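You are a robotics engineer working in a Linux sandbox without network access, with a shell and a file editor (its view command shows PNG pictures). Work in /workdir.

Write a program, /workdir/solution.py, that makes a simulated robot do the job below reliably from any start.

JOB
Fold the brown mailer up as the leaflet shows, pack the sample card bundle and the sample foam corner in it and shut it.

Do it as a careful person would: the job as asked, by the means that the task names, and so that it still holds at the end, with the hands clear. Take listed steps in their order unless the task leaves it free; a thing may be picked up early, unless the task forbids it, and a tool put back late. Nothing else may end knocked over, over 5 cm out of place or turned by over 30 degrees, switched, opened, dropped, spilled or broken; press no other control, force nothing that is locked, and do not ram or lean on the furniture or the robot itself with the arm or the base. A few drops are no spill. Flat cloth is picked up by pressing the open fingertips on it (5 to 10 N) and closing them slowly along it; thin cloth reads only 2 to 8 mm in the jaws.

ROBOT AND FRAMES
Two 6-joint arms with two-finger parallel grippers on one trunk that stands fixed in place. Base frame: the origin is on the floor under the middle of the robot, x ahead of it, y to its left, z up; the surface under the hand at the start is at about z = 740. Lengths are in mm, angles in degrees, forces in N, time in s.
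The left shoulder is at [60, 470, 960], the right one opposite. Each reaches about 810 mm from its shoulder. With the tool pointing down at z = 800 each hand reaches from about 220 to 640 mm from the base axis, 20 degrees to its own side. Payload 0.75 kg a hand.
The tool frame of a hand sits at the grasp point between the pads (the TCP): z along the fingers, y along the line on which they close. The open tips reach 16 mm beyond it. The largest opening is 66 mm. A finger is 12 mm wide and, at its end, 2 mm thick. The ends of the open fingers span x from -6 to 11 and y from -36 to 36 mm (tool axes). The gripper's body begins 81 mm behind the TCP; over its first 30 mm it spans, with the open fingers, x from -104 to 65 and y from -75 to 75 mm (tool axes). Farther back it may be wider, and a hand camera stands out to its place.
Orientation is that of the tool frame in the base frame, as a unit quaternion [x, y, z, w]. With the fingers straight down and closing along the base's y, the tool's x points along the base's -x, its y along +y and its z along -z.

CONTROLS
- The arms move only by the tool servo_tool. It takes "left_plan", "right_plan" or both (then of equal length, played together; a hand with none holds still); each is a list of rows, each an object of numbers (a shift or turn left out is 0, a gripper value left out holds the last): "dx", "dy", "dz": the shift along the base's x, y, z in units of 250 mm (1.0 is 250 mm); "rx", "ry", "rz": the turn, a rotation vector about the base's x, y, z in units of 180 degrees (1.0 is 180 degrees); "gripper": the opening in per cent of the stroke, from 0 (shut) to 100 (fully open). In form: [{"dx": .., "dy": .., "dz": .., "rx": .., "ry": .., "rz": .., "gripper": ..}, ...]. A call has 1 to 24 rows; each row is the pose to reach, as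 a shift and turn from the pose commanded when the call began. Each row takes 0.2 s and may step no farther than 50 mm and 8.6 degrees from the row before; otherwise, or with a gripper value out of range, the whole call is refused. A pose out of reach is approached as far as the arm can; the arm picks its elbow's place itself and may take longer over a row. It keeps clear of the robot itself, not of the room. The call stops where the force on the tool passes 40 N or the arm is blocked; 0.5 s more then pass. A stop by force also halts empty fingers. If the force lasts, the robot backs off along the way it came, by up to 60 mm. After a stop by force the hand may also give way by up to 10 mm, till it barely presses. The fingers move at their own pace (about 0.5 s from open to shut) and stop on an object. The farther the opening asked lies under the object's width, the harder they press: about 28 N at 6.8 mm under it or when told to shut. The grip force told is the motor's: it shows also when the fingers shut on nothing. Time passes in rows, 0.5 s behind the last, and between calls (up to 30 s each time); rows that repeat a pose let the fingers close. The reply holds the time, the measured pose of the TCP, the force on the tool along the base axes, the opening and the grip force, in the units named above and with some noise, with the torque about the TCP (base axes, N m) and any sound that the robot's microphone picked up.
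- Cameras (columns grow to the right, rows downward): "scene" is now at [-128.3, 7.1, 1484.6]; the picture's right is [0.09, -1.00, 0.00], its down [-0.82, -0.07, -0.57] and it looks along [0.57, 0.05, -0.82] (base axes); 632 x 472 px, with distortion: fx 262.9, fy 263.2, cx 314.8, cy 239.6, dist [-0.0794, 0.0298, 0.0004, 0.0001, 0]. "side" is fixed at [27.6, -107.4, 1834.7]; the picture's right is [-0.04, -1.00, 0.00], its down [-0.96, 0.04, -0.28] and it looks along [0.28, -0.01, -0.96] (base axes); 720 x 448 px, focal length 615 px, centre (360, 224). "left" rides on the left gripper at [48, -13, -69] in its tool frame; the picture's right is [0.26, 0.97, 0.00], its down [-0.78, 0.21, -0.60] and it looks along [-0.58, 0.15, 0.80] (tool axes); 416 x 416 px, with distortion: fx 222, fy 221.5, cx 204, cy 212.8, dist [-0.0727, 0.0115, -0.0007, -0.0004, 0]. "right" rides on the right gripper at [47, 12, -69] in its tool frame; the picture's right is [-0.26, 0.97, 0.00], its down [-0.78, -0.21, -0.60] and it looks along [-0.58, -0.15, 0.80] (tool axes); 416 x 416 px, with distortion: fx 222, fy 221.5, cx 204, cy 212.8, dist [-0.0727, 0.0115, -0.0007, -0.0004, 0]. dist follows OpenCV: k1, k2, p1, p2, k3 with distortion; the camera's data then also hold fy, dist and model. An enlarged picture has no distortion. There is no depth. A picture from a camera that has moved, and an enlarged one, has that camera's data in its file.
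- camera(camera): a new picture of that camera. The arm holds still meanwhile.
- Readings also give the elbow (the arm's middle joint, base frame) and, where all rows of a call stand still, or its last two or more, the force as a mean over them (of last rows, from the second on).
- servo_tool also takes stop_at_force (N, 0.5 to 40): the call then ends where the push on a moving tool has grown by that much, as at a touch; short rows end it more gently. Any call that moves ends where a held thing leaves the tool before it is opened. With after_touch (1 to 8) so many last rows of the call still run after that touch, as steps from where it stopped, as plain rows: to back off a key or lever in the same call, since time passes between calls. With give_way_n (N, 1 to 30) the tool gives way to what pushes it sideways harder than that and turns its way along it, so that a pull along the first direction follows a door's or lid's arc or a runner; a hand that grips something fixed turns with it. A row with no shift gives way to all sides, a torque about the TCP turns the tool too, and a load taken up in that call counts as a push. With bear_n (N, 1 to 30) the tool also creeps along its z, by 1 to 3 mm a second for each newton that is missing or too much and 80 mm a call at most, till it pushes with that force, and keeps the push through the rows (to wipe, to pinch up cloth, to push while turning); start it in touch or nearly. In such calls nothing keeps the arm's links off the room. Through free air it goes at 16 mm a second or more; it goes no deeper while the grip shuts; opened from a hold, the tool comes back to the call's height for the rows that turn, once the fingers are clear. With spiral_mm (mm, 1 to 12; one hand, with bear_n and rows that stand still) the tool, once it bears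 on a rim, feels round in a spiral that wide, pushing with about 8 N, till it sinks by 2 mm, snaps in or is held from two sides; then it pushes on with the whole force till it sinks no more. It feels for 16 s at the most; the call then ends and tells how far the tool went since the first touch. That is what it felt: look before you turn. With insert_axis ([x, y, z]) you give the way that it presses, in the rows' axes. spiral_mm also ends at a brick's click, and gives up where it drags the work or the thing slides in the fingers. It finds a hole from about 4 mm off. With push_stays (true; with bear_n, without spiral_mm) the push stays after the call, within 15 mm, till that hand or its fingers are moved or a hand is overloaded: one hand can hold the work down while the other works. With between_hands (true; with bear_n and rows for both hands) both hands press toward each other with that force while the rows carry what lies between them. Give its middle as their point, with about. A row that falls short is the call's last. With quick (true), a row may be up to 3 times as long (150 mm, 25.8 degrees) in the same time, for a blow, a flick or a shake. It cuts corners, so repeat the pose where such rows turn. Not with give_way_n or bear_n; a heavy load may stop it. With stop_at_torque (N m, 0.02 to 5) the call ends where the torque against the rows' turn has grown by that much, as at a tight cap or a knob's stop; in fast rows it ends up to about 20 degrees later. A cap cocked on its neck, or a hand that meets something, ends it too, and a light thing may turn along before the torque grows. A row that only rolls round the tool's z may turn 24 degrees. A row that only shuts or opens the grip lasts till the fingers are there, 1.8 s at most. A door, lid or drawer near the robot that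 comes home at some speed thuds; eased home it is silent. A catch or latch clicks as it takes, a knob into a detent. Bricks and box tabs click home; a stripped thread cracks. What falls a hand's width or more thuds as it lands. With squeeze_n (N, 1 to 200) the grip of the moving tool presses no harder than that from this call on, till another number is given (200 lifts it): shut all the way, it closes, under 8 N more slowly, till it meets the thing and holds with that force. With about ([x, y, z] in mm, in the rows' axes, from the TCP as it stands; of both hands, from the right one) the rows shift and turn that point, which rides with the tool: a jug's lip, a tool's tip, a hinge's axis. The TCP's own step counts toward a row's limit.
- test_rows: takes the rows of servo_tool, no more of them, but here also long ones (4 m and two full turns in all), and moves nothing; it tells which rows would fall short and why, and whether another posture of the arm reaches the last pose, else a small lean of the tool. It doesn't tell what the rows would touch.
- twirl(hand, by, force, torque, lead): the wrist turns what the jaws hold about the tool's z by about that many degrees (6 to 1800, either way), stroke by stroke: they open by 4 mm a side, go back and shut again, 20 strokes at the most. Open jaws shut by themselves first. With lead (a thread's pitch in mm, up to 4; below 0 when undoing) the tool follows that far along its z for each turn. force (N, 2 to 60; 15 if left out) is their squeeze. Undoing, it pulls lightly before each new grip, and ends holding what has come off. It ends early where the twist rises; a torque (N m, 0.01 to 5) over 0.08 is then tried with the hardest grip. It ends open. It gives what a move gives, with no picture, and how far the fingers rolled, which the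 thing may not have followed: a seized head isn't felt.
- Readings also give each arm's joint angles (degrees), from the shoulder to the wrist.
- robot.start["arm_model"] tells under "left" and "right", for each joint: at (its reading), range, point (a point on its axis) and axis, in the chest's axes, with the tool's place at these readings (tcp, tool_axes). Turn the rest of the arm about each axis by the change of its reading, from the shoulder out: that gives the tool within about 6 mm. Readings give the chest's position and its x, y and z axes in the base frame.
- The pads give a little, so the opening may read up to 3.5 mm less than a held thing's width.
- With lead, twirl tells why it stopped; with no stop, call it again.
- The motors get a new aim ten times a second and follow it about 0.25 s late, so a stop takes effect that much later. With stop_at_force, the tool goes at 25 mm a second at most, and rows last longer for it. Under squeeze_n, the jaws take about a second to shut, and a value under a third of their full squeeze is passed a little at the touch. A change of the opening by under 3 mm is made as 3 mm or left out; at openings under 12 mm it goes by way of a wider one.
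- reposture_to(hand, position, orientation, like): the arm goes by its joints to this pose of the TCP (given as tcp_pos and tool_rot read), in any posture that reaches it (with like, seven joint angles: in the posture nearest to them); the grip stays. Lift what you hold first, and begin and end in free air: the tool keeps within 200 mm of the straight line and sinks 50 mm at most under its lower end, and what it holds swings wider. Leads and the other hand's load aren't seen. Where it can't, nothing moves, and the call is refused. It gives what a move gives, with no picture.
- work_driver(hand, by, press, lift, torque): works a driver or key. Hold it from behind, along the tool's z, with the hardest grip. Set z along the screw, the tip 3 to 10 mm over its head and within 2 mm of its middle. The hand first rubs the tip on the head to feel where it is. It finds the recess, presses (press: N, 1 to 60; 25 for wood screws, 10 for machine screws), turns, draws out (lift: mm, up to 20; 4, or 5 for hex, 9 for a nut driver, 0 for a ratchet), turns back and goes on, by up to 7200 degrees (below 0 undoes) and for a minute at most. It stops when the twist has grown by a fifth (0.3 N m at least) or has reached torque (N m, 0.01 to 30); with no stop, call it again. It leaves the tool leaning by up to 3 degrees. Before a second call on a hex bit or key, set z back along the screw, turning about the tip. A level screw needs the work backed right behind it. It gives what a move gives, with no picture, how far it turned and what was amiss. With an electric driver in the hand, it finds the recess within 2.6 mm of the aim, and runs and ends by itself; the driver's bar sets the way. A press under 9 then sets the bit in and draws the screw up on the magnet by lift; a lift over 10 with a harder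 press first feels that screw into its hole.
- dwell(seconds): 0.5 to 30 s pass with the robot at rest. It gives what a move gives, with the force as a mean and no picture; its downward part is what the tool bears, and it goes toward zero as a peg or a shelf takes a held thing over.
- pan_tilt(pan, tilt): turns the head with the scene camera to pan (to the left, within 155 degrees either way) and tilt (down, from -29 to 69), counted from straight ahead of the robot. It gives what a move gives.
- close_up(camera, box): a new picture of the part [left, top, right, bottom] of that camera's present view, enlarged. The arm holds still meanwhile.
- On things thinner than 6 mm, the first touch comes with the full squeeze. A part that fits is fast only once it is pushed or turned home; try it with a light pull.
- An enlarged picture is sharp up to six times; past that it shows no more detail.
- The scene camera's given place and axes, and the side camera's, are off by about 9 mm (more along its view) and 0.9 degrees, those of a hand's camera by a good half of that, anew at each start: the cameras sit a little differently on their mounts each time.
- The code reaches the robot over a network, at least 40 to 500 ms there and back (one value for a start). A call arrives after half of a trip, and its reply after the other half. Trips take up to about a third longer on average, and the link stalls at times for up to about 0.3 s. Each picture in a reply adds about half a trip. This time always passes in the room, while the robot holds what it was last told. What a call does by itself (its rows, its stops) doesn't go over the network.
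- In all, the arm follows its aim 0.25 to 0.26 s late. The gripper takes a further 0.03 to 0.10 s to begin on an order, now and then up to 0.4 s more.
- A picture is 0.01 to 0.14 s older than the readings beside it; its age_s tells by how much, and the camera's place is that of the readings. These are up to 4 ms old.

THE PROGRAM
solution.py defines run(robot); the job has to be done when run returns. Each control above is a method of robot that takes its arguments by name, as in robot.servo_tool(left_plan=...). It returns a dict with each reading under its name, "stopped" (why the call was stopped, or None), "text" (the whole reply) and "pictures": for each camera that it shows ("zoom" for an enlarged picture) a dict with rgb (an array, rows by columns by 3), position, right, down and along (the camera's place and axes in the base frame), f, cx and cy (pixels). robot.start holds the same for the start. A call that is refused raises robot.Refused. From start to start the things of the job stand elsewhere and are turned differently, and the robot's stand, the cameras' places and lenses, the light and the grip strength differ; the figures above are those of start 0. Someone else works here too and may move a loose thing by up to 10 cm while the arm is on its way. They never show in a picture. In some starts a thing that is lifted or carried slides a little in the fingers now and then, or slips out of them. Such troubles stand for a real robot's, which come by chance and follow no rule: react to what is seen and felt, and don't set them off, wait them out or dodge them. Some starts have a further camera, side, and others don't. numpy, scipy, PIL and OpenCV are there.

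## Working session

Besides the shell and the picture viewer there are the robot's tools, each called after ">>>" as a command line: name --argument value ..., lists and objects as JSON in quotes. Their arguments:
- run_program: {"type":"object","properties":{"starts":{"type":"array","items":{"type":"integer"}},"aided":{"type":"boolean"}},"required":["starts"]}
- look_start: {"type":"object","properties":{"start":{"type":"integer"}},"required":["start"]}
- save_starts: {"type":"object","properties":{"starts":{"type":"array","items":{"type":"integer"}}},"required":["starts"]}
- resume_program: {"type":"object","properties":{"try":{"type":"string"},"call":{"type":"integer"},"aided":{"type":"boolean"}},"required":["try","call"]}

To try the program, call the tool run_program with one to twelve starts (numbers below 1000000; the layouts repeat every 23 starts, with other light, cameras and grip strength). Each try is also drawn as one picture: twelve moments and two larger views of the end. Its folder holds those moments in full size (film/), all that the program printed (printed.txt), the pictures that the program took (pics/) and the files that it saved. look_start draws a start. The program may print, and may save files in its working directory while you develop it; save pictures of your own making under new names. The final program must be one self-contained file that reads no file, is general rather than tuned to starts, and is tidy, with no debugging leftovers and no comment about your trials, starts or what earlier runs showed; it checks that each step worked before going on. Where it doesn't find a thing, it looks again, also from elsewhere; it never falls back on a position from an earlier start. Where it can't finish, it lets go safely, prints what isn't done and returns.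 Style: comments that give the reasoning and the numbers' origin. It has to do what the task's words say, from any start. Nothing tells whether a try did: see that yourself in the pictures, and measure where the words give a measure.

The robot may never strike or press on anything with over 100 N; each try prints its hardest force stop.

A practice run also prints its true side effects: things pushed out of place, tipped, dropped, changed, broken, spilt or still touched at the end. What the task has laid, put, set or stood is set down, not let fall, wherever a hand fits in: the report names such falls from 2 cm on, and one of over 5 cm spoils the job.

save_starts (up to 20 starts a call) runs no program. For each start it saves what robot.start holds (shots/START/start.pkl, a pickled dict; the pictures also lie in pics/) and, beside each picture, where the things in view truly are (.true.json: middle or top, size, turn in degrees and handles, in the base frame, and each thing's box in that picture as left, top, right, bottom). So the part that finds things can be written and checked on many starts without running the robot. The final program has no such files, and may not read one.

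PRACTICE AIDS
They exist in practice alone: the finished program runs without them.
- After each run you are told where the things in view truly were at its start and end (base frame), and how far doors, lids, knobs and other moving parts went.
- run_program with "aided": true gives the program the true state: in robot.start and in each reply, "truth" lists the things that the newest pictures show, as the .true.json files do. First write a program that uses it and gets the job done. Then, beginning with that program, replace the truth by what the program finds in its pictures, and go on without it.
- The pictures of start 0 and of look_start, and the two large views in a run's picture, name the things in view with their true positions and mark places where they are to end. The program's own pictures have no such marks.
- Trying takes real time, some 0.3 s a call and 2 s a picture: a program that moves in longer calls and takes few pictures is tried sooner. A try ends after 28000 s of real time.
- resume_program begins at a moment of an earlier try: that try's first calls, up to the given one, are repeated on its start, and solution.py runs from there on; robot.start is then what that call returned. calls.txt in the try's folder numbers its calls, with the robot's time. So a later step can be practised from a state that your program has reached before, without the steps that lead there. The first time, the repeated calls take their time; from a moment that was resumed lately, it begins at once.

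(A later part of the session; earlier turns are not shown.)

>>> run_program --starts '[850,851,852,853,854,855,856,857,858,859,860,861]'

```text
start 850: the program ran to its end; ended at 1344 s after 722 calls; force stops 0; side effects: none; picture: runs/158_start850/film.png
truly, at the start (base frame, mm): brown mailer middle [274.0, -75.0, 741.0], turned -64.0 degrees; sample card bundle middle [377.0, 243.0, 748.0], turned 7.0 degrees; brown mailer inside top [277.0, -73.0, 743.0], turned -64.0 degrees; sample foam corner middle [283.0, -391.0, 748.0], turned -101.0 degrees; brown mailer left back ear middle [302.0, 66.0, 741.0], turned to 0.0 degrees (shut 90.0, open 0.0); brown mailer left lid wing middle [385.0, 96.0, 741.0], turned to 0.0 degrees (shut 90.0, open 0.0); brown mailer right inner wall middle [358.0, -250.0, 741.0], turned to 0.0 degrees (shut 90.0, open 0.0); brown mailer back wall middle [353.0, -36.0, 741.0], turned to -0.0 degrees (shut 90.0, open 0.0); brown mailer right wall top middle [343.0, -219.0, 741.0], turned to 0.0 degrees (shut 90.0, open 0.0); brown mailer lid middle [431.0, 1.0, 741.0], turned to -0.0 degrees (shut 90.0, open 0.0); brown mailer right outer wall middle [328.0, -187.0, 741.0], turned to -0.0 degrees (shut 90.0, open 0.0); brown mailer right front ear middle [246.0, -216.0, 741.0], turned to -0.0 degrees (shut 90.0, open 0.0); brown mailer left outer wall middle [219.0, 38.0, 741.0], turned to -0.0 degrees (shut 90.0, open 0.0); brown mailer left wall top middle [204.0, 69.0, 741.0], turned to 0.0 degrees (shut 90.0, open 0.0); brown mailer right back ear middle [402.0, -140.0, 741.0], turned to 0.0 degrees (shut 90.0, open 0.0); brown mailer tuck flap middle [505.0, 37.0, 741.0], turned to -0.0 degrees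 (shut 90.0, open 0.0)
truly, at the end (base frame, mm): brown mailer middle [349.0, 7.0, 741.0], turned -89.0 degrees; sample card bundle middle [350.0, 43.0, 751.0], turned -91.0 degrees; brown mailer inside top [353.0, 7.0, 743.0], turned -89.0 degrees; sample foam corner middle [343.0, -18.0, 751.0], turned -91.0 degrees; mailer leaflet middle [601.0, -377.0, 873.0], turned -88.0 degrees; brown mailer left wall top middle [348.0, 97.0, 804.0], turned to 93.9 degrees (shut 90.0, open 0.0); brown mailer left outer wall middle [348.0, 100.0, 773.0], turned to 89.6 degrees (shut 90.0, open 0.0); brown mailer right wall top middle [350.0, -83.0, 804.0], turned to 94.1 degrees (shut 90.0, open 0.0); brown mailer left inner wall middle [348.0, 93.0, 773.0], turned to 85.4 degrees (shut 90.0, open 0.0); brown mailer left back ear middle [379.0, 97.0, 771.0], turned to 89.5 degrees (shut 90.0, open 0.0); brown mailer left lid wing middle [349.0, 84.0, 780.0], turned to 103.3 degrees (shut 90.0, open 0.0); brown mailer right outer wall middle [350.0, -87.0, 773.0], turned to 89.6 degrees (shut 90.0, open 0.0); brown mailer right front ear middle [319.0, -84.0, 772.0], turned to 89.5 degrees (shut 90.0, open 0.0); brown mailer right inner wall middle [350.0, -79.0, 773.0], turned to 85.3 degrees (shut 90.0, open 0.0); brown mailer right lid wing middle [351.0, -74.0, 779.0], turned to 93.4 degrees (shut 90.0, open 0.0); brown mailer right back ear middle [381.0, -83.0, 771.0], turned to 89.5 degrees (shut 90.0, open 0.0)
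truly, parts that move: brown mailer left back ear turns from 90 (shut) to 0 (open) degrees: 0 at the start, -2.9 to 158 on the way, 89.5 at the end; brown mailer left lid wing turns from 90 (shut) to 0 (open) degrees: 0 at the start, -13.7 to 172 on the way, 103.3 at the end; brown mailer right inner wall turns from 90 (shut) to 0 (open) degrees: 0 at the start, 0 to 128.7 on the way, 85.3 at the end; brown mailer back wall turns from 90 (shut) to 0 (open) degrees: -0 at the start, -0.1 to 131.1 on the way, 89.6 at the end; brown mailer right wall top turns from 90 (shut) to 0 (open) degrees: 0 at the start, -0.9 to 95 on the way, 94.1 at the end; brown mailer lid turns from 90 (shut) to 0 (open) degrees: -0 at the start, -22.2 to 91.4 on the way, 91.4 at the end; brown mailer right outer wall turns from 90 (shut) to 0 (open) degrees: -0 at the start, -0 to 90.5 on the way, 89.6 at the end; brown mailer right front ear turns from 90 (shut) to 0 (open) degrees: -0 at the start, -73.1 to 168.7 on the way, 89.5 at the end
The mailer is folded, packed and shut.

start 851: the program ran to its end; ended at 1316 s after 708 calls; force stops 1, the hardest at 42 N; side effects: none; picture: runs/158_start851/film.png
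truly, at the start (base frame, mm): brown mailer middle [289.0, -76.0, 741.0], turned -112.0 degrees; sample card bundle middle [326.0, 258.0, 748.0], turned 141.0 degrees; brown mailer inside top [293.0, -77.0, 743.0], turned -112.0 degrees; sample foam corner middle [416.0, -374.0, 748.0], turned 79.0 degrees; brown mailer left outer wall middle [335.0, 40.0, 741.0], turned to -0.0 degrees (shut 90.0, open 0.0); brown mailer left wall top middle [348.0, 72.0, 741.0], turned to 0.0 degrees (shut 90.0, open 0.0); brown mailer left inner wall middle [361.0, 104.0, 741.0], turned to 0.0 degrees (shut 90.0, open 0.0); brown mailer left back ear middle [412.0, -1.0, 741.0], turned to 0.0 degrees (shut 90.0, open 0.0); brown mailer left front ear middle [251.0, 63.0, 741.0], turned to -0.0 degrees (shut 90.0, open 0.0); brown mailer back wall middle [371.0, -109.0, 741.0], turned to -0.0 degrees (shut 90.0, open 0.0); brown mailer left lid wing middle [490.0, -43.0, 741.0], turned to 0.0 degrees (shut 90.0, open 0.0); brown mailer front wall middle [207.0, -43.0, 741.0], turned to 0.0 degrees (shut 90.0, open 0.0); brown mailer lid middle [451.0, -141.0, 741.0], turned to -0.0 degrees (shut 90.0, open 0.0); brown mailer right back ear middle [326.0, -215.0, 741.0], turned to 0.0 degrees (shut 90.0, open 0.0); brown mailer right lid wing middle [412.0, -239.0, 741.0], turned to 0.0 degrees (shut 90.0, open 0.0); brown mailer right outer wall middle [242.0, -192.0, 741.0], turned to -0.0 degrees (shut 90.0, open 0.0)
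truly, at the end (base frame, mm): brown mailer middle [357.0, 8.0, 741.0], turned -89.0 degrees; sample card bundle middle [359.0, 45.0, 751.0], turned -92.0 degrees; brown mailer inside top [361.0, 8.0, 743.0], turned -89.0 degrees; sample foam corner middle [367.0, -17.0, 751.0], turned 174.0 degrees; brown mailer left wall top middle [355.0, 99.0, 804.0], turned to 94.0 degrees (shut 90.0, open 0.0); brown mailer right wall top middle [359.0, -82.0, 804.0], turned to 94.1 degrees (shut 90.0, open 0.0); brown mailer left outer wall middle [355.0, 102.0, 773.0], turned to 89.6 degrees (shut 90.0, open 0.0); brown mailer left front ear middle [323.0, 98.0, 772.0], turned to 89.5 degrees (shut 90.0, open 0.0); brown mailer left inner wall middle [355.0, 95.0, 773.0], turned to 85.3 degrees (shut 90.0, open 0.0); brown mailer right front ear middle [327.0, -82.0, 772.0], turned to 89.5 degrees (shut 90.0, open 0.0); brown mailer right outer wall middle [359.0, -85.0, 773.0], turned to 89.6 degrees (shut 90.0, open 0.0); brown mailer left back ear middle [386.0, 99.0, 771.0], turned to 89.5 degrees (shut 90.0, open 0.0); mailer leaflet middle [656.0, -430.0, 873.0], turned -90.0 degrees; brown mailer left lid wing middle [356.0, 85.0, 780.0], turned to 103.3 degrees (shut 90.0, open 0.0); brown mailer right inner wall middle [359.0, -78.0, 773.0], turned to 85.3 degrees (shut 90.0, open 0.0); brown mailer right lid wing middle [360.0, -72.0, 779.0], turned to 93.2 degrees (shut 90.0, open 0.0)
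truly, parts that move: brown mailer left outer wall turns from 90 (shut) to 0 (open) degrees: -0 at the start, -0 to 90.5 on the way, 89.6 at the end; brown mailer left wall top turns from 90 (shut) to 0 (open) degrees: 0 at the start, -0.5 to 95 on the way, 94 at the end; brown mailer left inner wall turns from 90 (shut) to 0 (open) degrees: 0 at the start, -0.8 to 135.9 on the way, 85.3 at the end; brown mailer left back ear turns from 90 (shut) to 0 (open) degrees: 0 at the start, -1.8 to 154.3 on the way, 89.5 at the end; brown mailer left front ear turns from 90 (shut) to 0 (open) degrees: -0 at the start, -47.6 to 168.1 on the way, 89.5 at the end; brown mailer back wall turns from 90 (shut) to 0 (open) degrees: -0 at the start, -2 to 125 on the way, 89.6 at the end; brown mailer left lid wing turns from 90 (shut) to 0 (open) degrees: 0 at the start, -14.7 to 172 on the way, 103.3 at the end; brown mailer front wall turns from 90 (shut) to 0 (open) degrees: 0 at the start, 0 to 153.4 on the way, 89.4 at the end
The mailer is folded, packed and shut.

start 852: the program ran to its end; ended at 1269 s after 696 calls; force stops 0; side effects: none; picture: runs/158_start852/film.png
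truly, at the start (base frame, mm): brown mailer middle [302.0, 64.0, 741.0], turned -97.0 degrees; sample card bundle middle [355.0, 382.0, 748.0], turned 32.0 degrees; brown mailer inside top [306.0, 63.0, 743.0], turned -97.0 degrees; sample foam corner middle [315.0, -273.0, 748.0], turned 108.0 degrees; brown mailer right wall top middle [284.0, -95.0, 741.0], turned to 0.0 degrees (shut 90.0, open 0.0); brown mailer right back ear middle [375.0, -61.0, 741.0], turned to 0.0 degrees (shut 90.0, open 0.0); brown mailer right inner wall middle [280.0, -129.0, 741.0], turned to 0.0 degrees (shut 90.0, open 0.0); brown mailer right outer wall middle [288.0, -61.0, 741.0], turned to -0.0 degrees (shut 90.0, open 0.0); brown mailer right lid wing middle [464.0, -61.0, 741.0], turned to 0.0 degrees (shut 90.0, open 0.0); brown mailer right front ear middle [203.0, -41.0, 741.0], turned to -0.0 degrees (shut 90.0, open 0.0); brown mailer back wall middle [390.0, 54.0, 741.0], turned to -0.0 degrees (shut 90.0, open 0.0); brown mailer left wall top middle [320.0, 222.0, 741.0], turned to 0.0 degrees (shut 90.0, open 0.0); brown mailer left inner wall middle [324.0, 256.0, 741.0], turned to 0.0 degrees (shut 90.0, open 0.0); brown mailer left outer wall middle [316.0, 188.0, 741.0], turned to -0.0 degrees (shut 90.0, open 0.0); brown mailer left back ear middle [401.0, 168.0, 741.0], turned to 0.0 degrees (shut 90.0, open 0.0); brown mailer lid middle [476.0, 44.0, 741.0], turned to -0.0 degrees (shut 90.0, open 0.0)
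truly, at the end (base frame, mm): brown mailer middle [348.0, 8.0, 741.0], turned -92.0 degrees; sample card bundle middle [352.0, 43.0, 751.0], turned -93.0 degrees; brown mailer inside top [352.0, 7.0, 743.0], turned -92.0 degrees; sample foam corner middle [344.0, -19.0, 751.0], turned -91.0 degrees; brown mailer left wall top middle [351.0, 98.0, 804.0], turned to 93.7 degrees (shut 90.0, open 0.0); brown mailer right wall top middle [344.0, -83.0, 804.0], turned to 94.0 degrees (shut 90.0, open 0.0); brown mailer left front ear middle [319.0, 99.0, 772.0], turned to 89.5 degrees (shut 90.0, open 0.0); brown mailer left outer wall middle [351.0, 101.0, 773.0], turned to 89.6 degrees (shut 90.0, open 0.0); brown mailer left inner wall middle [351.0, 94.0, 773.0], turned to 85.7 degrees (shut 90.0, open 0.0); brown mailer right outer wall middle [344.0, -86.0, 773.0], turned to 89.6 degrees (shut 90.0, open 0.0); brown mailer right front ear middle [312.0, -81.0, 772.0], turned to 89.5 degrees (shut 90.0, open 0.0); brown mailer left back ear middle [382.0, 96.0, 771.0], turned to 89.5 degrees (shut 90.0, open 0.0); brown mailer left lid wing middle [351.0, 84.0, 780.0], turned to 103.3 degrees (shut 90.0, open 0.0); brown mailer right inner wall middle [344.0, -79.0, 773.0], turned to 85.3 degrees (shut 90.0, open 0.0); brown mailer right back ear middle [375.0, -84.0, 771.0], turned to 89.5 degrees (shut 90.0, open 0.0); brown mailer right lid wing middle [346.0, -73.0, 779.0], turned to 93.5 degrees (shut 90.0, open 0.0)
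truly, parts that move: brown mailer right wall top turns from 90 (shut) to 0 (open) degrees: 0 at the start, -0.7 to 95.1 on the way, 94 at the end; brown mailer right back ear turns from 90 (shut) to 0 (open) degrees: 0 at the start, -3.2 to 157.5 on the way, 89.5 at the end; brown mailer right inner wall turns from 90 (shut) to 0 (open) degrees: 0 at the start, 0 to 130.5 on the way, 85.3 at the end; brown mailer right outer wall turns from 90 (shut) to 0 (open) degrees: -0 at the start, -0.1 to 90.5 on the way, 89.6 at the end; brown mailer right lid wing turns from 90 (shut) to 0 (open) degrees: 0 at the start, -3.8 to 172 on the way, 93.5 at the end; brown mailer right front ear turns from 90 (shut) to 0 (open) degrees: -0 at the start, -47.1 to 168.2 on the way, 89.5 at the end; brown mailer back wall turns from 90 (shut) to 0 (open) degrees: -0 at the start, -0 to 128.3 on the way, 90.2 at the end; brown mailer left wall top turns from 90 (shut) to 0 (open) degrees: 0 at the start, -0.4 to 95 on the way, 93.7 at the end
The mailer is folded, packed and shut.

start 853: the program ran to its end; ended at 1368 s after 708 calls; force stops 0; side effects: none; picture: runs/158_start853/film.png
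truly, at the start (base frame, mm): brown mailer middle [254.0, -23.0, 741.0], turned -72.0 degrees; sample card bundle middle [280.0, 314.0, 748.0], turned 172.0 degrees; brown mailer inside top [257.0, -21.0, 743.0], turned -72.0 degrees; sample foam corner middle [371.0, -319.0, 748.0], turned 179.0 degrees; brown mailer left lid wing middle [386.0, 133.0, 741.0], turned to 0.0 degrees (shut 90.0, open 0.0); brown mailer left back ear middle [299.0, 114.0, 741.0], turned to 0.0 degrees (shut 90.0, open 0.0); brown mailer lid middle [419.0, 33.0, 741.0], turned to -0.0 degrees (shut 90.0, open 0.0); brown mailer tuck flap middle [497.0, 59.0, 741.0], turned to -0.0 degrees (shut 90.0, open 0.0); brown mailer back wall middle [337.0, 5.0, 741.0], turned to -0.0 degrees (shut 90.0, open 0.0); brown mailer left outer wall middle [214.0, 96.0, 741.0], turned to -0.0 degrees (shut 90.0, open 0.0); brown mailer right outer wall middle [293.0, -141.0, 741.0], turned to -0.0 degrees (shut 90.0, open 0.0); brown mailer left wall top middle [203.0, 129.0, 741.0], turned to 0.0 degrees (shut 90.0, open 0.0); brown mailer right back ear middle [372.0, -104.0, 741.0], turned to 0.0 degrees (shut 90.0, open 0.0); brown mailer right wall top middle [304.0, -174.0, 741.0], turned to 0.0 degrees (shut 90.0, open 0.0); brown mailer left inner wall middle [192.0, 162.0, 741.0], turned to 0.0 degrees (shut 90.0, open 0.0); brown mailer right inner wall middle [315.0, -207.0, 741.0], turned to 0.0 degrees (shut 90.0, open 0.0)
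truly, at the end (base frame, mm): brown mailer middle [347.0, 7.0, 741.0], turned -91.0 degrees; sample card bundle middle [348.0, 45.0, 751.0], turned 88.0 degrees; brown mailer inside top [351.0, 6.0, 743.0], turned -91.0 degrees; sample foam corner middle [339.0, -17.0, 751.0], turned -90.0 degrees; mailer leaflet middle [581.0, -322.0, 873.0], turned -94.0 degrees; brown mailer left wall top middle [348.0, 97.0, 804.0], turned to 93.9 degrees (shut 90.0, open 0.0); brown mailer left outer wall middle [348.0, 100.0, 773.0], turned to 89.6 degrees (shut 90.0, open 0.0); brown mailer right wall top middle [345.0, -84.0, 804.0], turned to 94.3 degrees (shut 90.0, open 0.0); brown mailer left inner wall middle [348.0, 93.0, 773.0], turned to 85.4 degrees (shut 90.0, open 0.0); brown mailer left back ear middle [379.0, 96.0, 771.0], turned to 89.5 degrees (shut 90.0, open 0.0); brown mailer left lid wing middle [349.0, 83.0, 780.0], turned to 103.2 degrees (shut 90.0, open 0.0); brown mailer right outer wall middle [345.0, -87.0, 773.0], turned to 89.6 degrees (shut 90.0, open 0.0); brown mailer right front ear middle [314.0, -83.0, 772.0], turned to 89.5 degrees (shut 90.0, open 0.0); brown mailer right inner wall middle [345.0, -80.0, 773.0], turned to 85.0 degrees (shut 90.0, open 0.0); brown mailer right back ear middle [376.0, -84.0, 771.0], turned to 89.5 degrees (shut 90.0, open 0.0); brown mailer right lid wing middle [347.0, -74.0, 779.0], turned to 94.9 degrees (shut 90.0, open 0.0)
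truly, parts that move: brown mailer left lid wing turns from 90 (shut) to 0 (open) degrees: 0 at the start, -13.8 to 172 on the way, 103.2 at the end; brown mailer left back ear turns from 90 (shut) to 0 (open) degrees: 0 at the start, -1.5 to 156.9 on the way, 89.5 at the end; brown mailer lid turns from 90 (shut) to 0 (open) degrees: -0 at the start, -13.5 to 91.5 on the way, 91.4 at the end; brown mailer tuck flap turns from 90 (shut) to 0 (open) degrees: -0 at the start, -0 to 125.5 on the way, 88.2 at the end; brown mailer back wall turns from 90 (shut) to 0 (open) degrees: -0 at the start, -0.2 to 121.3 on the way, 89.9 at the end; brown mailer left outer wall turns from 90 (shut) to 0 (open) degrees: -0 at the start, -0 to 90.5 on the way, 89.6 at the end; brown mailer right outer wall turns from 90 (shut) to 0 (open) degrees: -0 at the start, -0.1 to 90.5 on the way, 89.6 at the end; brown mailer left wall top turns from 90 (shut) to 0 (open) degrees: 0 at the start, -1.8 to 95 on the way, 93.9 at the end
The mailer is folded, packed and shut.

start 854: the program ran to its end; ended at 1394 s after 718 calls; force stops 0; side effects: none; picture: runs/158_start854/film.png
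truly, at the start (base frame, mm): brown mailer middle [372.0, 7.0, 741.0], turned -53.0 degrees; sample card bundle middle [593.0, 298.0, 748.0], turned -44.0 degrees; brown mailer inside top [375.0, 9.0, 743.0], turned -53.0 degrees; sample foam corner middle [356.0, -371.0, 748.0], turned -116.0 degrees; brown mailer right front ear middle [372.0, -137.0, 741.0], turned to -0.0 degrees (shut 90.0, open 0.0); brown mailer right inner wall middle [489.0, -148.0, 741.0], turned to 0.0 degrees (shut 90.0, open 0.0); brown mailer right wall top middle [469.0, -121.0, 741.0], turned to 0.0 degrees (shut 90.0, open 0.0); brown mailer left outer wall middle [297.0, 107.0, 741.0], turned to -0.0 degrees (shut 90.0, open 0.0); brown mailer left back ear middle [372.0, 151.0, 741.0], turned to 0.0 degrees (shut 90.0, open 0.0); brown mailer left wall top middle [276.0, 134.0, 741.0], turned to 0.0 degrees (shut 90.0, open 0.0); brown mailer right outer wall middle [448.0, -93.0, 741.0], turned to -0.0 degrees (shut 90.0, open 0.0); brown mailer left inner wall middle [255.0, 162.0, 741.0], turned to 0.0 degrees (shut 90.0, open 0.0); brown mailer back wall middle [443.0, 60.0, 741.0], turned to -0.0 degrees (shut 90.0, open 0.0); brown mailer left front ear middle [234.0, 46.0, 741.0], turned to -0.0 degrees (shut 90.0, open 0.0); brown mailer left lid wing middle [448.0, 196.0, 741.0], turned to 0.0 degrees (shut 90.0, open 0.0); brown mailer front wall middle [302.0, -46.0, 741.0], turned to 0.0 degrees (shut 90.0, open 0.0)
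truly, at the end (base frame, mm): brown mailer middle [336.0, 11.0, 741.0], turned -90.0 degrees; sample card bundle middle [336.0, 52.0, 751.0], turned -92.0 degrees; brown mailer inside top [340.0, 11.0, 743.0], turned -90.0 degrees; sample foam corner middle [329.0, -9.0, 751.0], turned -92.0 degrees; brown mailer left wall top middle [336.0, 101.0, 804.0], turned to 93.9 degrees (shut 90.0, open 0.0); brown mailer left outer wall middle [336.0, 104.0, 773.0], turned to 89.6 degrees (shut 90.0, open 0.0); brown mailer left front ear middle [304.0, 101.0, 772.0], turned to 89.5 degrees (shut 90.0, open 0.0); brown mailer left inner wall middle [336.0, 97.0, 773.0], turned to 85.5 degrees (shut 90.0, open 0.0); brown mailer right wall top middle [335.0, -79.0, 804.0], turned to 93.8 degrees (shut 90.0, open 0.0); brown mailer left back ear middle [367.0, 101.0, 771.0], turned to 89.5 degrees (shut 90.0, open 0.0); brown mailer left lid wing middle [337.0, 88.0, 780.0], turned to 103.2 degrees (shut 90.0, open 0.0); brown mailer right outer wall middle [335.0, -83.0, 773.0], turned to 89.6 degrees (shut 90.0, open 0.0); brown mailer right front ear middle [303.0, -79.0, 772.0], turned to 89.5 degrees (shut 90.0, open 0.0); brown mailer right inner wall middle [335.0, -75.0, 773.0], turned to 85.5 degrees (shut 90.0, open 0.0); brown mailer right back ear middle [366.0, -79.0, 771.0], turned to 89.5 degrees (shut 90.0, open 0.0); brown mailer right lid wing middle [336.0, -69.0, 779.0], turned to 94.1 degrees (shut 90.0, open 0.0)
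truly, parts that move: brown mailer right front ear turns from 90 (shut) to 0 (open) degrees: -0 at the start, -48.9 to 168.1 on the way, 89.5 at the end; brown mailer right inner wall turns from 90 (shut) to 0 (open) degrees: 0 at the start, 0 to 131.7 on the way, 85.5 at the end; brown mailer right wall top turns from 90 (shut) to 0 (open) degrees: 0 at the start, -0.5 to 95 on the way, 93.8 at the end; brown mailer left outer wall turns from 90 (shut) to 0 (open) degrees: -0 at the start, -0 to 90.5 on the way, 89.6 at the end; brown mailer left back ear turns from 90 (shut) to 0 (open) degrees: 0 at the start, -1.7 to 156 on the way, 89.5 at the end; brown mailer left wall top turns from 90 (shut) to 0 (open) degrees: 0 at the start, -0.4 to 95 on the way, 93.9 at the end; brown mailer right outer wall turns from 90 (shut) to 0 (open) degrees: -0 at the start, -0.1 to 90.5 on the way, 89.6 at the end; brown mailer left inner wall turns from 90 (shut) to 0 (open) degrees: 0 at the start, 0 to 136.6 on the way, 85.5 at the end
The mailer is folded, packed and shut.

start 855: the program ran to its end; ended at 1350 s after 702 calls; force stops 0; side effects: none; picture: runs/158_start855/film.png
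truly, at the start (base frame, mm): brown mailer middle [354.0, 116.0, 741.0], turned -79.0 degrees; sample card bundle middle [606.0, 333.0, 748.0], turned -4.0 degrees; brown mailer inside top [358.0, 117.0, 743.0], turned -79.0 degrees; sample foam corner middle [311.0, -274.0, 748.0], turned -94.0 degrees; brown mailer right inner wall middle [390.0, -75.0, 741.0], turned to 0.0 degrees (shut 90.0, open 0.0); brown mailer right wall top middle [384.0, -41.0, 741.0], turned to 0.0 degrees (shut 90.0, open 0.0); brown mailer right outer wall middle [377.0, -7.0, 741.0], turned to -0.0 degrees (shut 90.0, open 0.0); brown mailer right front ear middle [290.0, -13.0, 741.0], turned to -0.0 degrees (shut 90.0, open 0.0); brown mailer right back ear middle [460.0, 19.0, 741.0], turned to 0.0 degrees (shut 90.0, open 0.0); brown mailer front wall middle [268.0, 100.0, 741.0], turned to 0.0 degrees (shut 90.0, open 0.0); brown mailer back wall middle [441.0, 132.0, 741.0], turned to -0.0 degrees (shut 90.0, open 0.0); brown mailer right lid wing middle [545.0, 45.0, 741.0], turned to 0.0 degrees (shut 90.0, open 0.0); brown mailer lid middle [525.0, 148.0, 741.0], turned to -0.0 degrees (shut 90.0, open 0.0); mailer leaflet middle [697.0, -169.0, 873.0], turned -93.0 degrees; brown mailer left front ear middle [248.0, 213.0, 741.0], turned to -0.0 degrees (shut 90.0, open 0.0); brown mailer left outer wall middle [331.0, 239.0, 741.0], turned to -0.0 degrees (shut 90.0, open 0.0)
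truly, at the end (base frame, mm): brown mailer middle [349.0, 8.0, 741.0], turned -89.0 degrees; sample card bundle middle [349.0, 47.0, 751.0], turned -91.0 degrees; brown mailer inside top [353.0, 8.0, 743.0], turned -89.0 degrees; sample foam corner middle [344.0, -15.0, 751.0], turned -89.0 degrees; brown mailer left wall top middle [347.0, 98.0, 804.0], turned to 94.0 degrees (shut 90.0, open 0.0); brown mailer left outer wall middle [347.0, 102.0, 773.0], turned to 89.6 degrees (shut 90.0, open 0.0); brown mailer left front ear middle [316.0, 98.0, 772.0], turned to 89.5 degrees (shut 90.0, open 0.0); brown mailer right wall top middle [351.0, -82.0, 804.0], turned to 94.1 degrees (shut 90.0, open 0.0); brown mailer left inner wall middle [347.0, 95.0, 773.0], turned to 85.3 degrees (shut 90.0, open 0.0); brown mailer left back ear middle [378.0, 99.0, 771.0], turned to 89.5 degrees (shut 90.0, open 0.0); brown mailer left lid wing middle [349.0, 85.0, 780.0], turned to 103.3 degrees (shut 90.0, open 0.0); brown mailer right front ear middle [319.0, -82.0, 772.0], turned to 89.5 degrees (shut 90.0, open 0.0); brown mailer right outer wall middle [351.0, -85.0, 773.0], turned to 89.6 degrees (shut 90.0, open 0.0); brown mailer right inner wall middle [351.0, -78.0, 773.0], turned to 85.3 degrees (shut 90.0, open 0.0); brown mailer right lid wing middle [352.0, -72.0, 779.0], turned to 94.1 degrees (shut 90.0, open 0.0); brown mailer right back ear middle [382.0, -81.0, 771.0], turned to 89.5 degrees (shut 90.0, open 0.0)
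truly, parts that move: brown mailer right inner wall turns from 90 (shut) to 0 (open) degrees: 0 at the start, 0 to 128 on the way, 85.3 at the end; brown mailer right wall top turns from 90 (shut) to 0 (open) degrees: 0 at the start, -0.9 to 95.1 on the way, 94.1 at the end; brown mailer right outer wall turns from 90 (shut) to 0 (open) degrees: -0 at the start, -0 to 90.5 on the way, 89.6 at the end; brown mailer right front ear turns from 90 (shut) to 0 (open) degrees: -0 at the start, -58.8 to 167.8 on the way, 89.5 at the end; brown mailer right back ear turns from 90 (shut) to 0 (open) degrees: 0 at the start, -4.7 to 157.1 on the way, 89.5 at the end; brown mailer front wall turns from 90 (shut) to 0 (open) degrees: 0 at the start, 0 to 156.5 on the way, 89.4 at the end; brown mailer back wall turns from 90 (shut) to 0 (open) degrees: -0 at the start, -0 to 125.4 on the way, 89.9 at the end; brown mailer right lid wing turns from 90 (shut) to 0 (open) degrees: 0 at the start, -3.1 to 172 on the way, 94.1 at the end
The mailer is folded, packed and shut.

start 856: the program ran to its end; ended at 1506 s after 756 calls; force stops 1, the hardest at 43 N; side effects: none; picture: runs/158_start856/film.png
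truly, at the start (base frame, mm): brown mailer middle [347.0, -48.0, 741.0], turned -77.0 degrees; sample card bundle middle [448.0, 329.0, 748.0], turned -13.0 degrees; brown mailer inside top [351.0, -47.0, 743.0], turned -77.0 degrees; sample foam corner middle [416.0, -348.0, 748.0], turned -65.0 degrees; brown mailer right front ear middle [288.0, -179.0, 741.0], turned to -0.0 degrees (shut 90.0, open 0.0); brown mailer right outer wall middle [375.0, -170.0, 741.0], turned to -0.0 degrees (shut 90.0, open 0.0); brown mailer right wall top middle [382.0, -204.0, 741.0], turned to 0.0 degrees (shut 90.0, open 0.0); brown mailer front wall middle [262.0, -67.0, 741.0], turned to 0.0 degrees (shut 90.0, open 0.0); brown mailer right inner wall middle [390.0, -237.0, 741.0], turned to 0.0 degrees (shut 90.0, open 0.0); brown mailer right back ear middle [457.0, -141.0, 741.0], turned to 0.0 degrees (shut 90.0, open 0.0); brown mailer back wall middle [433.0, -29.0, 741.0], turned to -0.0 degrees (shut 90.0, open 0.0); brown mailer left inner wall middle [305.0, 142.0, 741.0], turned to 0.0 degrees (shut 90.0, open 0.0); brown mailer left wall top middle [313.0, 108.0, 741.0], turned to 0.0 degrees (shut 90.0, open 0.0); brown mailer left outer wall middle [320.0, 74.0, 741.0], turned to -0.0 degrees (shut 90.0, open 0.0); brown mailer left front ear middle [238.0, 45.0, 741.0], turned to -0.0 degrees (shut 90.0, open 0.0); brown mailer left back ear middle [407.0, 83.0, 741.0], turned to 0.0 degrees (shut 90.0, open 0.0)
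truly, at the end (base frame, mm): brown mailer middle [331.0, 12.0, 741.0], turned -90.0 degrees; sample card bundle middle [332.0, 51.0, 751.0], turned -92.0 degrees; brown mailer inside top [335.0, 12.0, 743.0], turned -90.0 degrees; sample foam corner middle [322.0, -9.0, 751.0], turned -92.0 degrees; brown mailer left wall top middle [330.0, 102.0, 804.0], turned to 93.5 degrees (shut 90.0, open 0.0); brown mailer left outer wall middle [330.0, 105.0, 773.0], turned to 89.6 degrees (shut 90.0, open 0.0); brown mailer left front ear middle [299.0, 102.0, 772.0], turned to 89.5 degrees (shut 90.0, open 0.0); brown mailer left inner wall middle [330.0, 98.0, 773.0], turned to 85.9 degrees (shut 90.0, open 0.0); brown mailer left back ear middle [361.0, 102.0, 771.0], turned to 89.5 degrees (shut 90.0, open 0.0); brown mailer right wall top middle [331.0, -78.0, 804.0], turned to 94.1 degrees (shut 90.0, open 0.0); brown mailer left lid wing middle [331.0, 89.0, 780.0], turned to 103.3 degrees (shut 90.0, open 0.0); brown mailer right outer wall middle [331.0, -82.0, 773.0], turned to 89.6 degrees (shut 90.0, open 0.0); brown mailer right front ear middle [299.0, -78.0, 772.0], turned to 89.5 degrees (shut 90.0, open 0.0); brown mailer right inner wall middle [331.0, -74.0, 773.0], turned to 85.2 degrees (shut 90.0, open 0.0); brown mailer right back ear middle [362.0, -78.0, 771.0], turned to 89.5 degrees (shut 90.0, open 0.0); brown mailer right lid wing middle [332.0, -68.0, 779.0], turned to 94.4 degrees (shut 90.0, open 0.0)
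truly, parts that move: brown mailer right front ear turns from 90 (shut) to 0 (open) degrees: -0 at the start, -76.6 to 167.3 on the way, 89.5 at the end; brown mailer right outer wall turns from 90 (shut) to 0 (open) degrees: -0 at the start, -0.1 to 90.5 on the way, 89.6 at the end; brown mailer right wall top turns from 90 (shut) to 0 (open) degrees: 0 at the start, -0.3 to 95 on the way, 94.1 at the end; brown mailer front wall turns from 90 (shut) to 0 (open) degrees: 0 at the start, 0 to 161.2 on the way, 89.2 at the end; brown mailer right inner wall turns from 90 (shut) to 0 (open) degrees: 0 at the start, 0 to 129.2 on the way, 85.2 at the end; brown mailer right back ear turns from 90 (shut) to 0 (open) degrees: 0 at the start, -2.9 to 156.7 on the way, 89.5 at the end; brown mailer back wall turns from 90 (shut) to 0 (open) degrees: -0 at the start, -0.1 to 123.9 on the way, 89 at the end; brown mailer left inner wall turns from 90 (shut) to 0 (open) degrees: 0 at the start, -0.4 to 134.4 on the way, 85.9 at the end
The mailer is folded, packed and shut.

start 857: the program ran to its end; ended at 1368 s after 735 calls; force stops 1, the hardest at 40 N; side effects: none; picture: runs/158_start857/film.png
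truly, at the start (base frame, mm): brown mailer middle [331.0, 22.0, 741.0], turned -57.0 degrees; sample card bundle middle [296.0, 357.0, 748.0], turned -144.0 degrees; brown mailer inside top [334.0, 24.0, 743.0], turned -57.0 degrees; sample foam corner middle [429.0, -278.0, 748.0], turned -140.0 degrees; brown mailer right front ear middle [321.0, -122.0, 741.0], turned to -0.0 degrees (shut 90.0, open 0.0); brown mailer right outer wall middle [399.0, -83.0, 741.0], turned to -0.0 degrees (shut 90.0, open 0.0); brown mailer right wall top middle [418.0, -112.0, 741.0], turned to 0.0 degrees (shut 90.0, open 0.0); brown mailer right inner wall middle [437.0, -141.0, 741.0], turned to 0.0 degrees (shut 90.0, open 0.0); brown mailer left back ear middle [340.0, 165.0, 741.0], turned to 0.0 degrees (shut 90.0, open 0.0); brown mailer left lid wing middle [420.0, 205.0, 741.0], turned to 0.0 degrees (shut 90.0, open 0.0); brown mailer front wall middle [257.0, -26.0, 741.0], turned to 0.0 degrees (shut 90.0, open 0.0); brown mailer left wall top middle [243.0, 155.0, 741.0], turned to 0.0 degrees (shut 90.0, open 0.0); brown mailer left outer wall middle [262.0, 126.0, 741.0], turned to -0.0 degrees (shut 90.0, open 0.0); brown mailer left inner wall middle [225.0, 184.0, 741.0], turned to 0.0 degrees (shut 90.0, open 0.0); brown mailer right back ear middle [466.0, -27.0, 741.0], turned to 0.0 degrees (shut 90.0, open 0.0); brown mailer back wall middle [405.0, 70.0, 741.0], turned to -0.0 degrees (shut 90.0, open 0.0)
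truly, at the end (base frame, mm): brown mailer middle [352.0, 8.0, 741.0], turned -92.0 degrees; sample card bundle middle [355.0, 46.0, 751.0], turned -94.0 degrees; brown mailer inside top [356.0, 8.0, 743.0], turned -92.0 degrees; sample foam corner middle [342.0, -14.0, 751.0], turned -94.0 degrees; brown mailer left wall top middle [355.0, 98.0, 804.0], turned to 94.0 degrees (shut 90.0, open 0.0); brown mailer right wall top middle [349.0, -82.0, 804.0], turned to 94.0 degrees (shut 90.0, open 0.0); brown mailer left front ear middle [323.0, 99.0, 772.0], turned to 89.5 degrees (shut 90.0, open 0.0); brown mailer left outer wall middle [355.0, 101.0, 773.0], turned to 89.6 degrees (shut 90.0, open 0.0); brown mailer left inner wall middle [355.0, 94.0, 773.0], turned to 85.3 degrees (shut 90.0, open 0.0); brown mailer right outer wall middle [349.0, -86.0, 773.0], turned to 89.6 degrees (shut 90.0, open 0.0); brown mailer right front ear middle [318.0, -81.0, 772.0], turned to 89.5 degrees (shut 90.0, open 0.0); brown mailer left back ear middle [386.0, 97.0, 771.0], turned to 89.5 degrees (shut 90.0, open 0.0); brown mailer left lid wing middle [356.0, 84.0, 780.0], turned to 103.2 degrees (shut 90.0, open 0.0); brown mailer right inner wall middle [350.0, -78.0, 773.0], turned to 85.3 degrees (shut 90.0, open 0.0); brown mailer right back ear middle [380.0, -83.0, 771.0], turned to 89.5 degrees (shut 90.0, open 0.0); brown mailer right lid wing middle [351.0, -73.0, 779.0], turned to 93.3 degrees (shut 90.0, open 0.0)
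truly, parts that move: brown mailer right front ear turns from 90 (shut) to 0 (open) degrees: -0 at the start, -72.5 to 168.5 on the way, 89.5 at the end; brown mailer right outer wall turns from 90 (shut) to 0 (open) degrees: -0 at the start, -1.2 to 90.5 on the way, 89.6 at the end; brown mailer right wall top turns from 90 (shut) to 0 (open) degrees: 0 at the start, -3.9 to 95 on the way, 94 at the end; brown mailer right inner wall turns from 90 (shut) to 0 (open) degrees: 0 at the start, 0 to 129.9 on the way, 85.3 at the end; brown mailer left back ear turns from 90 (shut) to 0 (open) degrees: 0 at the start, -2.8 to 155 on the way, 89.5 at the end; brown mailer left lid wing turns from 90 (shut) to 0 (open) degrees: 0 at the start, -14.6 to 172 on the way, 103.2 at the end; brown mailer front wall turns from 90 (shut) to 0 (open) degrees: 0 at the start, 0 to 160.4 on the way, 89.3 at the end; brown mailer left wall top turns from 90 (shut) to 0 (open) degrees: 0 at the start, -0.7 to 95 on the way, 94 at the end
The mailer is folded, packed and shut.

start 858: the program ran to its end; ended at 1337 s after 729 calls; force stops 0; side effects: none; picture: runs/158_start858/film.png
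truly, at the start (base frame, mm): brown mailer middle [323.0, 23.0, 741.0], turned -92.0 degrees; sample card bundle middle [466.0, 232.0, 748.0], turned 36.0 degrees; brown mailer inside top [327.0, 23.0, 743.0], turned -92.0 degrees; sample foam corner middle [463.0, -242.0, 748.0], turned -61.0 degrees; brown mailer right inner wall middle [315.0, -171.0, 741.0], turned to 0.0 degrees (shut 90.0, open 0.0); brown mailer right wall top middle [316.0, -137.0, 741.0], turned to 0.0 degrees (shut 90.0, open 0.0); brown mailer right back ear middle [405.0, -95.0, 741.0], turned to 0.0 degrees (shut 90.0, open 0.0); brown mailer right outer wall middle [318.0, -102.0, 741.0], turned to -0.0 degrees (shut 90.0, open 0.0); brown mailer right lid wing middle [493.0, -89.0, 741.0], turned to 0.0 degrees (shut 90.0, open 0.0); brown mailer right front ear middle [232.0, -88.0, 741.0], turned to -0.0 degrees (shut 90.0, open 0.0); brown mailer back wall middle [411.0, 20.0, 741.0], turned to -0.0 degrees (shut 90.0, open 0.0); brown mailer left wall top middle [329.0, 183.0, 741.0], turned to 0.0 degrees (shut 90.0, open 0.0); brown mailer left outer wall middle [327.0, 148.0, 741.0], turned to -0.0 degrees (shut 90.0, open 0.0); brown mailer left inner wall middle [330.0, 217.0, 741.0], turned to 0.0 degrees (shut 90.0, open 0.0); brown mailer left front ear middle [240.0, 141.0, 741.0], turned to -0.0 degrees (shut 90.0, open 0.0); brown mailer lid middle [497.0, 17.0, 741.0], turned to -0.0 degrees (shut 90.0, open 0.0)
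truly, at the end (base frame, mm): brown mailer middle [346.0, 6.0, 741.0], turned -90.0 degrees; sample card bundle middle [349.0, 43.0, 751.0], turned -92.0 degrees; brown mailer inside top [350.0, 6.0, 743.0], turned -90.0 degrees; sample foam corner middle [342.0, -18.0, 751.0], turned -90.0 degrees; brown mailer left wall top middle [347.0, 96.0, 804.0], turned to 94.2 degrees (shut 90.0, open 0.0); brown mailer right wall top middle [346.0, -84.0, 804.0], turned to 94.3 degrees (shut 90.0, open 0.0); brown mailer left outer wall middle [347.0, 99.0, 773.0], turned to 89.6 degrees (shut 90.0, open 0.0); brown mailer left front ear middle [315.0, 96.0, 772.0], turned to 89.5 degrees (shut 90.0, open 0.0); brown mailer left inner wall middle [347.0, 92.0, 773.0], turned to 85.1 degrees (shut 90.0, open 0.0); brown mailer right outer wall middle [346.0, -88.0, 773.0], turned to 89.6 degrees (shut 90.0, open 0.0); brown mailer right front ear middle [314.0, -84.0, 772.0], turned to 89.5 degrees (shut 90.0, open 0.0); brown mailer left back ear middle [378.0, 96.0, 771.0], turned to 89.5 degrees (shut 90.0, open 0.0); brown mailer left lid wing middle [348.0, 82.0, 780.0], turned to 103.3 degrees (shut 90.0, open 0.0); brown mailer right inner wall middle [346.0, -81.0, 773.0], turned to 85.1 degrees (shut 90.0, open 0.0); brown mailer right back ear middle [377.0, -84.0, 771.0], turned to 89.5 degrees (shut 90.0, open 0.0); brown mailer right lid wing middle [347.0, -75.0, 779.0], turned to 94.0 degrees (shut 90.0, open 0.0)
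truly, parts that move: brown mailer right inner wall turns from 90 (shut) to 0 (open) degrees: 0 at the start, -0.4 to 129.7 on the way, 85.1 at the end; brown mailer right wall top turns from 90 (shut) to 0 (open) degrees: 0 at the start, -0.5 to 95.1 on the way, 94.3 at the end; brown mailer right back ear turns from 90 (shut) to 0 (open) degrees: 0 at the start, -3.6 to 156.6 on the way, 89.5 at the end; brown mailer right outer wall turns from 90 (shut) to 0 (open) degrees: -0 at the start, -0.1 to 90.5 on the way, 89.6 at the end; brown mailer right lid wing turns from 90 (shut) to 0 (open) degrees: 0 at the start, -3.6 to 172 on the way, 94 at the end; brown mailer right front ear turns from 90 (shut) to 0 (open) degrees: -0 at the start, -54.4 to 167.6 on the way, 89.5 at the end; brown mailer back wall turns from 90 (shut) to 0 (open) degrees: -0 at the start, -0.1 to 124.4 on the way, 90 at the end; brown mailer left wall top turns from 90 (shut) to 0 (open) degrees: 0 at the start, -0.3 to 94.9 on the way, 94.2 at the end
The mailer is folded, packed and shut.

start 859: the program ran to its end; ended at 1313 s after 707 calls; force stops 0; side effects: none; picture: runs/158_start859/film.png
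truly, at the start (base frame, mm): brown mailer middle [319.0, -35.0, 741.0], turned -72.0 degrees; sample card bundle middle [301.0, 400.0, 748.0], turned -92.0 degrees; brown mailer inside top [323.0, -34.0, 743.0], turned -72.0 degrees; sample foam corner middle [372.0, -326.0, 748.0], turned -100.0 degrees; brown mailer right wall top middle [368.0, -188.0, 741.0], turned to 0.0 degrees (shut 90.0, open 0.0); brown mailer right inner wall middle [378.0, -220.0, 741.0], turned to 0.0 degrees (shut 90.0, open 0.0); brown mailer right outer wall middle [357.0, -155.0, 741.0], turned to -0.0 degrees (shut 90.0, open 0.0); brown mailer right front ear middle [272.0, -171.0, 741.0], turned to -0.0 degrees (shut 90.0, open 0.0); brown mailer right back ear middle [437.0, -119.0, 741.0], turned to 0.0 degrees (shut 90.0, open 0.0); brown mailer left back ear middle [367.0, 100.0, 741.0], turned to 0.0 degrees (shut 90.0, open 0.0); brown mailer left outer wall middle [281.0, 84.0, 741.0], turned to -0.0 degrees (shut 90.0, open 0.0); brown mailer left wall top middle [271.0, 117.0, 741.0], turned to 0.0 degrees (shut 90.0, open 0.0); brown mailer left inner wall middle [260.0, 150.0, 741.0], turned to 0.0 degrees (shut 90.0, open 0.0); brown mailer left lid wing middle [454.0, 118.0, 741.0], turned to 0.0 degrees (shut 90.0, open 0.0); brown mailer front wall middle [236.0, -62.0, 741.0], turned to 0.0 degrees (shut 90.0, open 0.0); brown mailer right lid wing middle [518.0, -83.0, 741.0], turned to 0.0 degrees (shut 90.0, open 0.0)
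truly, at the end (base frame, mm): brown mailer middle [347.0, 9.0, 741.0], turned -90.0 degrees; sample card bundle middle [350.0, 44.0, 751.0], turned -90.0 degrees; brown mailer inside top [351.0, 9.0, 743.0], turned -90.0 degrees; sample foam corner middle [344.0, -16.0, 751.0], turned -91.0 degrees; brown mailer left wall top middle [347.0, 99.0, 804.0], turned to 93.7 degrees (shut 90.0, open 0.0); brown mailer right wall top middle [348.0, -82.0, 804.0], turned to 93.9 degrees (shut 90.0, open 0.0); brown mailer left outer wall middle [347.0, 102.0, 773.0], turned to 89.6 degrees (shut 90.0, open 0.0); brown mailer left front ear middle [315.0, 99.0, 772.0], turned to 89.5 degrees (shut 90.0, open 0.0); brown mailer left inner wall middle [347.0, 95.0, 773.0], turned to 85.7 degrees (shut 90.0, open 0.0); brown mailer left back ear middle [378.0, 99.0, 771.0], turned to 89.5 degrees (shut 90.0, open 0.0); brown mailer right outer wall middle [348.0, -85.0, 773.0], turned to 89.6 degrees (shut 90.0, open 0.0); brown mailer right front ear middle [316.0, -82.0, 772.0], turned to 89.5 degrees (shut 90.0, open 0.0); brown mailer left lid wing middle [348.0, 85.0, 780.0], turned to 103.3 degrees (shut 90.0, open 0.0); brown mailer right inner wall middle [348.0, -78.0, 773.0], turned to 85.5 degrees (shut 90.0, open 0.0); brown mailer right lid wing middle [349.0, -72.0, 779.0], turned to 93.6 degrees (shut 90.0, open 0.0); brown mailer right back ear middle [379.0, -81.0, 771.0], turned to 89.5 degrees (shut 90.0, open 0.0)
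truly, parts that move: brown mailer right wall top turns from 90 (shut) to 0 (open) degrees: 0 at the start, -0.8 to 95 on the way, 93.9 at the end; brown mailer right inner wall turns from 90 (shut) to 0 (open) degrees: 0 at the start, 0 to 128.9 on the way, 85.5 at the end; brown mailer right outer wall turns from 90 (shut) to 0 (open) degrees: -0 at the start, -0 to 90.5 on the way, 89.6 at the end; brown mailer right front ear turns from 90 (shut) to 0 (open) degrees: -0 at the start, -72.4 to 168.7 on the way, 89.5 at the end; brown mailer right back ear turns from 90 (shut) to 0 (open) degrees: 0 at the start, -3.2 to 155.9 on the way, 89.5 at the end; brown mailer left back ear turns from 90 (shut) to 0 (open) degrees: 0 at the start, -3.6 to 159 on the way, 89.5 at the end; brown mailer left outer wall turns from 90 (shut) to 0 (open) degrees: -0 at the start, -0.1 to 90.5 on the way, 89.6 at the end; brown mailer left wall top turns from 90 (shut) to 0 (open) degrees: 0 at the start, -1.4 to 95 on the way, 93.7 at the end
The mailer is folded, packed and shut.

start 860: the program ran to its end; ended at 1511 s after 766 calls; force stops 0; side effects: none; picture: runs/158_start860/film.png
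truly, at the start (base frame, mm): brown mailer middle [311.0, -40.0, 741.0], turned -162.0 degrees; sample card bundle middle [613.0, 189.0, 748.0], turned 93.0 degrees; brown mailer inside top [312.0, -43.0, 743.0], turned -162.0 degrees; sample foam corner middle [239.0, -383.0, 748.0], turned 166.0 degrees; mailer leaflet middle [296.0, -602.0, 873.0], turned -135.0 degrees; brown mailer tuck flap middle [389.0, -285.0, 741.0], turned to -0.0 degrees (shut 90.0, open 0.0); brown mailer right lid wing middle [264.0, -238.0, 741.0], turned to 0.0 degrees (shut 90.0, open 0.0); brown mailer lid middle [364.0, -206.0, 741.0], turned to -0.0 degrees (shut 90.0, open 0.0); brown mailer left lid wing middle [464.0, -174.0, 741.0], turned to 0.0 degrees (shut 90.0, open 0.0); brown mailer back wall middle [338.0, -124.0, 741.0], turned to -0.0 degrees (shut 90.0, open 0.0); brown mailer right back ear middle [228.0, -157.0, 741.0], turned to 0.0 degrees (shut 90.0, open 0.0); brown mailer left back ear middle [447.0, -87.0, 741.0], turned to 0.0 degrees (shut 90.0, open 0.0)
truly, at the end (base frame, mm): brown mailer middle [343.0, -51.0, 741.0], turned -91.0 degrees; sample card bundle middle [346.0, -11.0, 751.0], turned 85.0 degrees; brown mailer inside top [347.0, -51.0, 743.0], turned -91.0 degrees; sample foam corner middle [352.0, -73.0, 751.0], turned 174.0 degrees; mailer leaflet middle [296.0, -602.0, 873.0], turned -135.0 degrees; brown mailer right wall top middle [341.0, -141.0, 804.0], turned to 94.1 degrees (shut 90.0, open 0.0); brown mailer right outer wall middle [341.0, -144.0, 773.0], turned to 89.6 degrees (shut 90.0, open 0.0); brown mailer right front ear middle [309.0, -140.0, 772.0], turned to 89.5 degrees (shut 90.0, open 0.0); brown mailer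 right inner wall middle [341.0, -137.0, 773.0], turned to 85.2 degrees (shut 90.0, open 0.0); brown mailer right lid wing middle [342.0, -131.0, 779.0], turned to 93.7 degrees (shut 90.0, open 0.0); brown mailer right back ear middle [372.0, -141.0, 771.0], turned to 89.5 degrees (shut 90.0, open 0.0); brown mailer lid middle [343.0, -51.0, 802.0], turned to 91.3 degrees (shut 90.0, open 0.0); brown mailer left wall top middle [344.0, 40.0, 804.0], turned to 94.0 degrees (shut 90.0, open 0.0); brown mailer front wall middle [286.0, -50.0, 773.0], turned to 89.3 degrees (shut 90.0, open 0.0); brown mailer tuck flap middle [289.0, -50.0, 772.0], turned to 88.3 degrees (shut 90.0, open 0.0); brown mailer left outer wall middle [344.0, 43.0, 773.0], turned to 89.6 degrees (shut 90.0, open 0.0)
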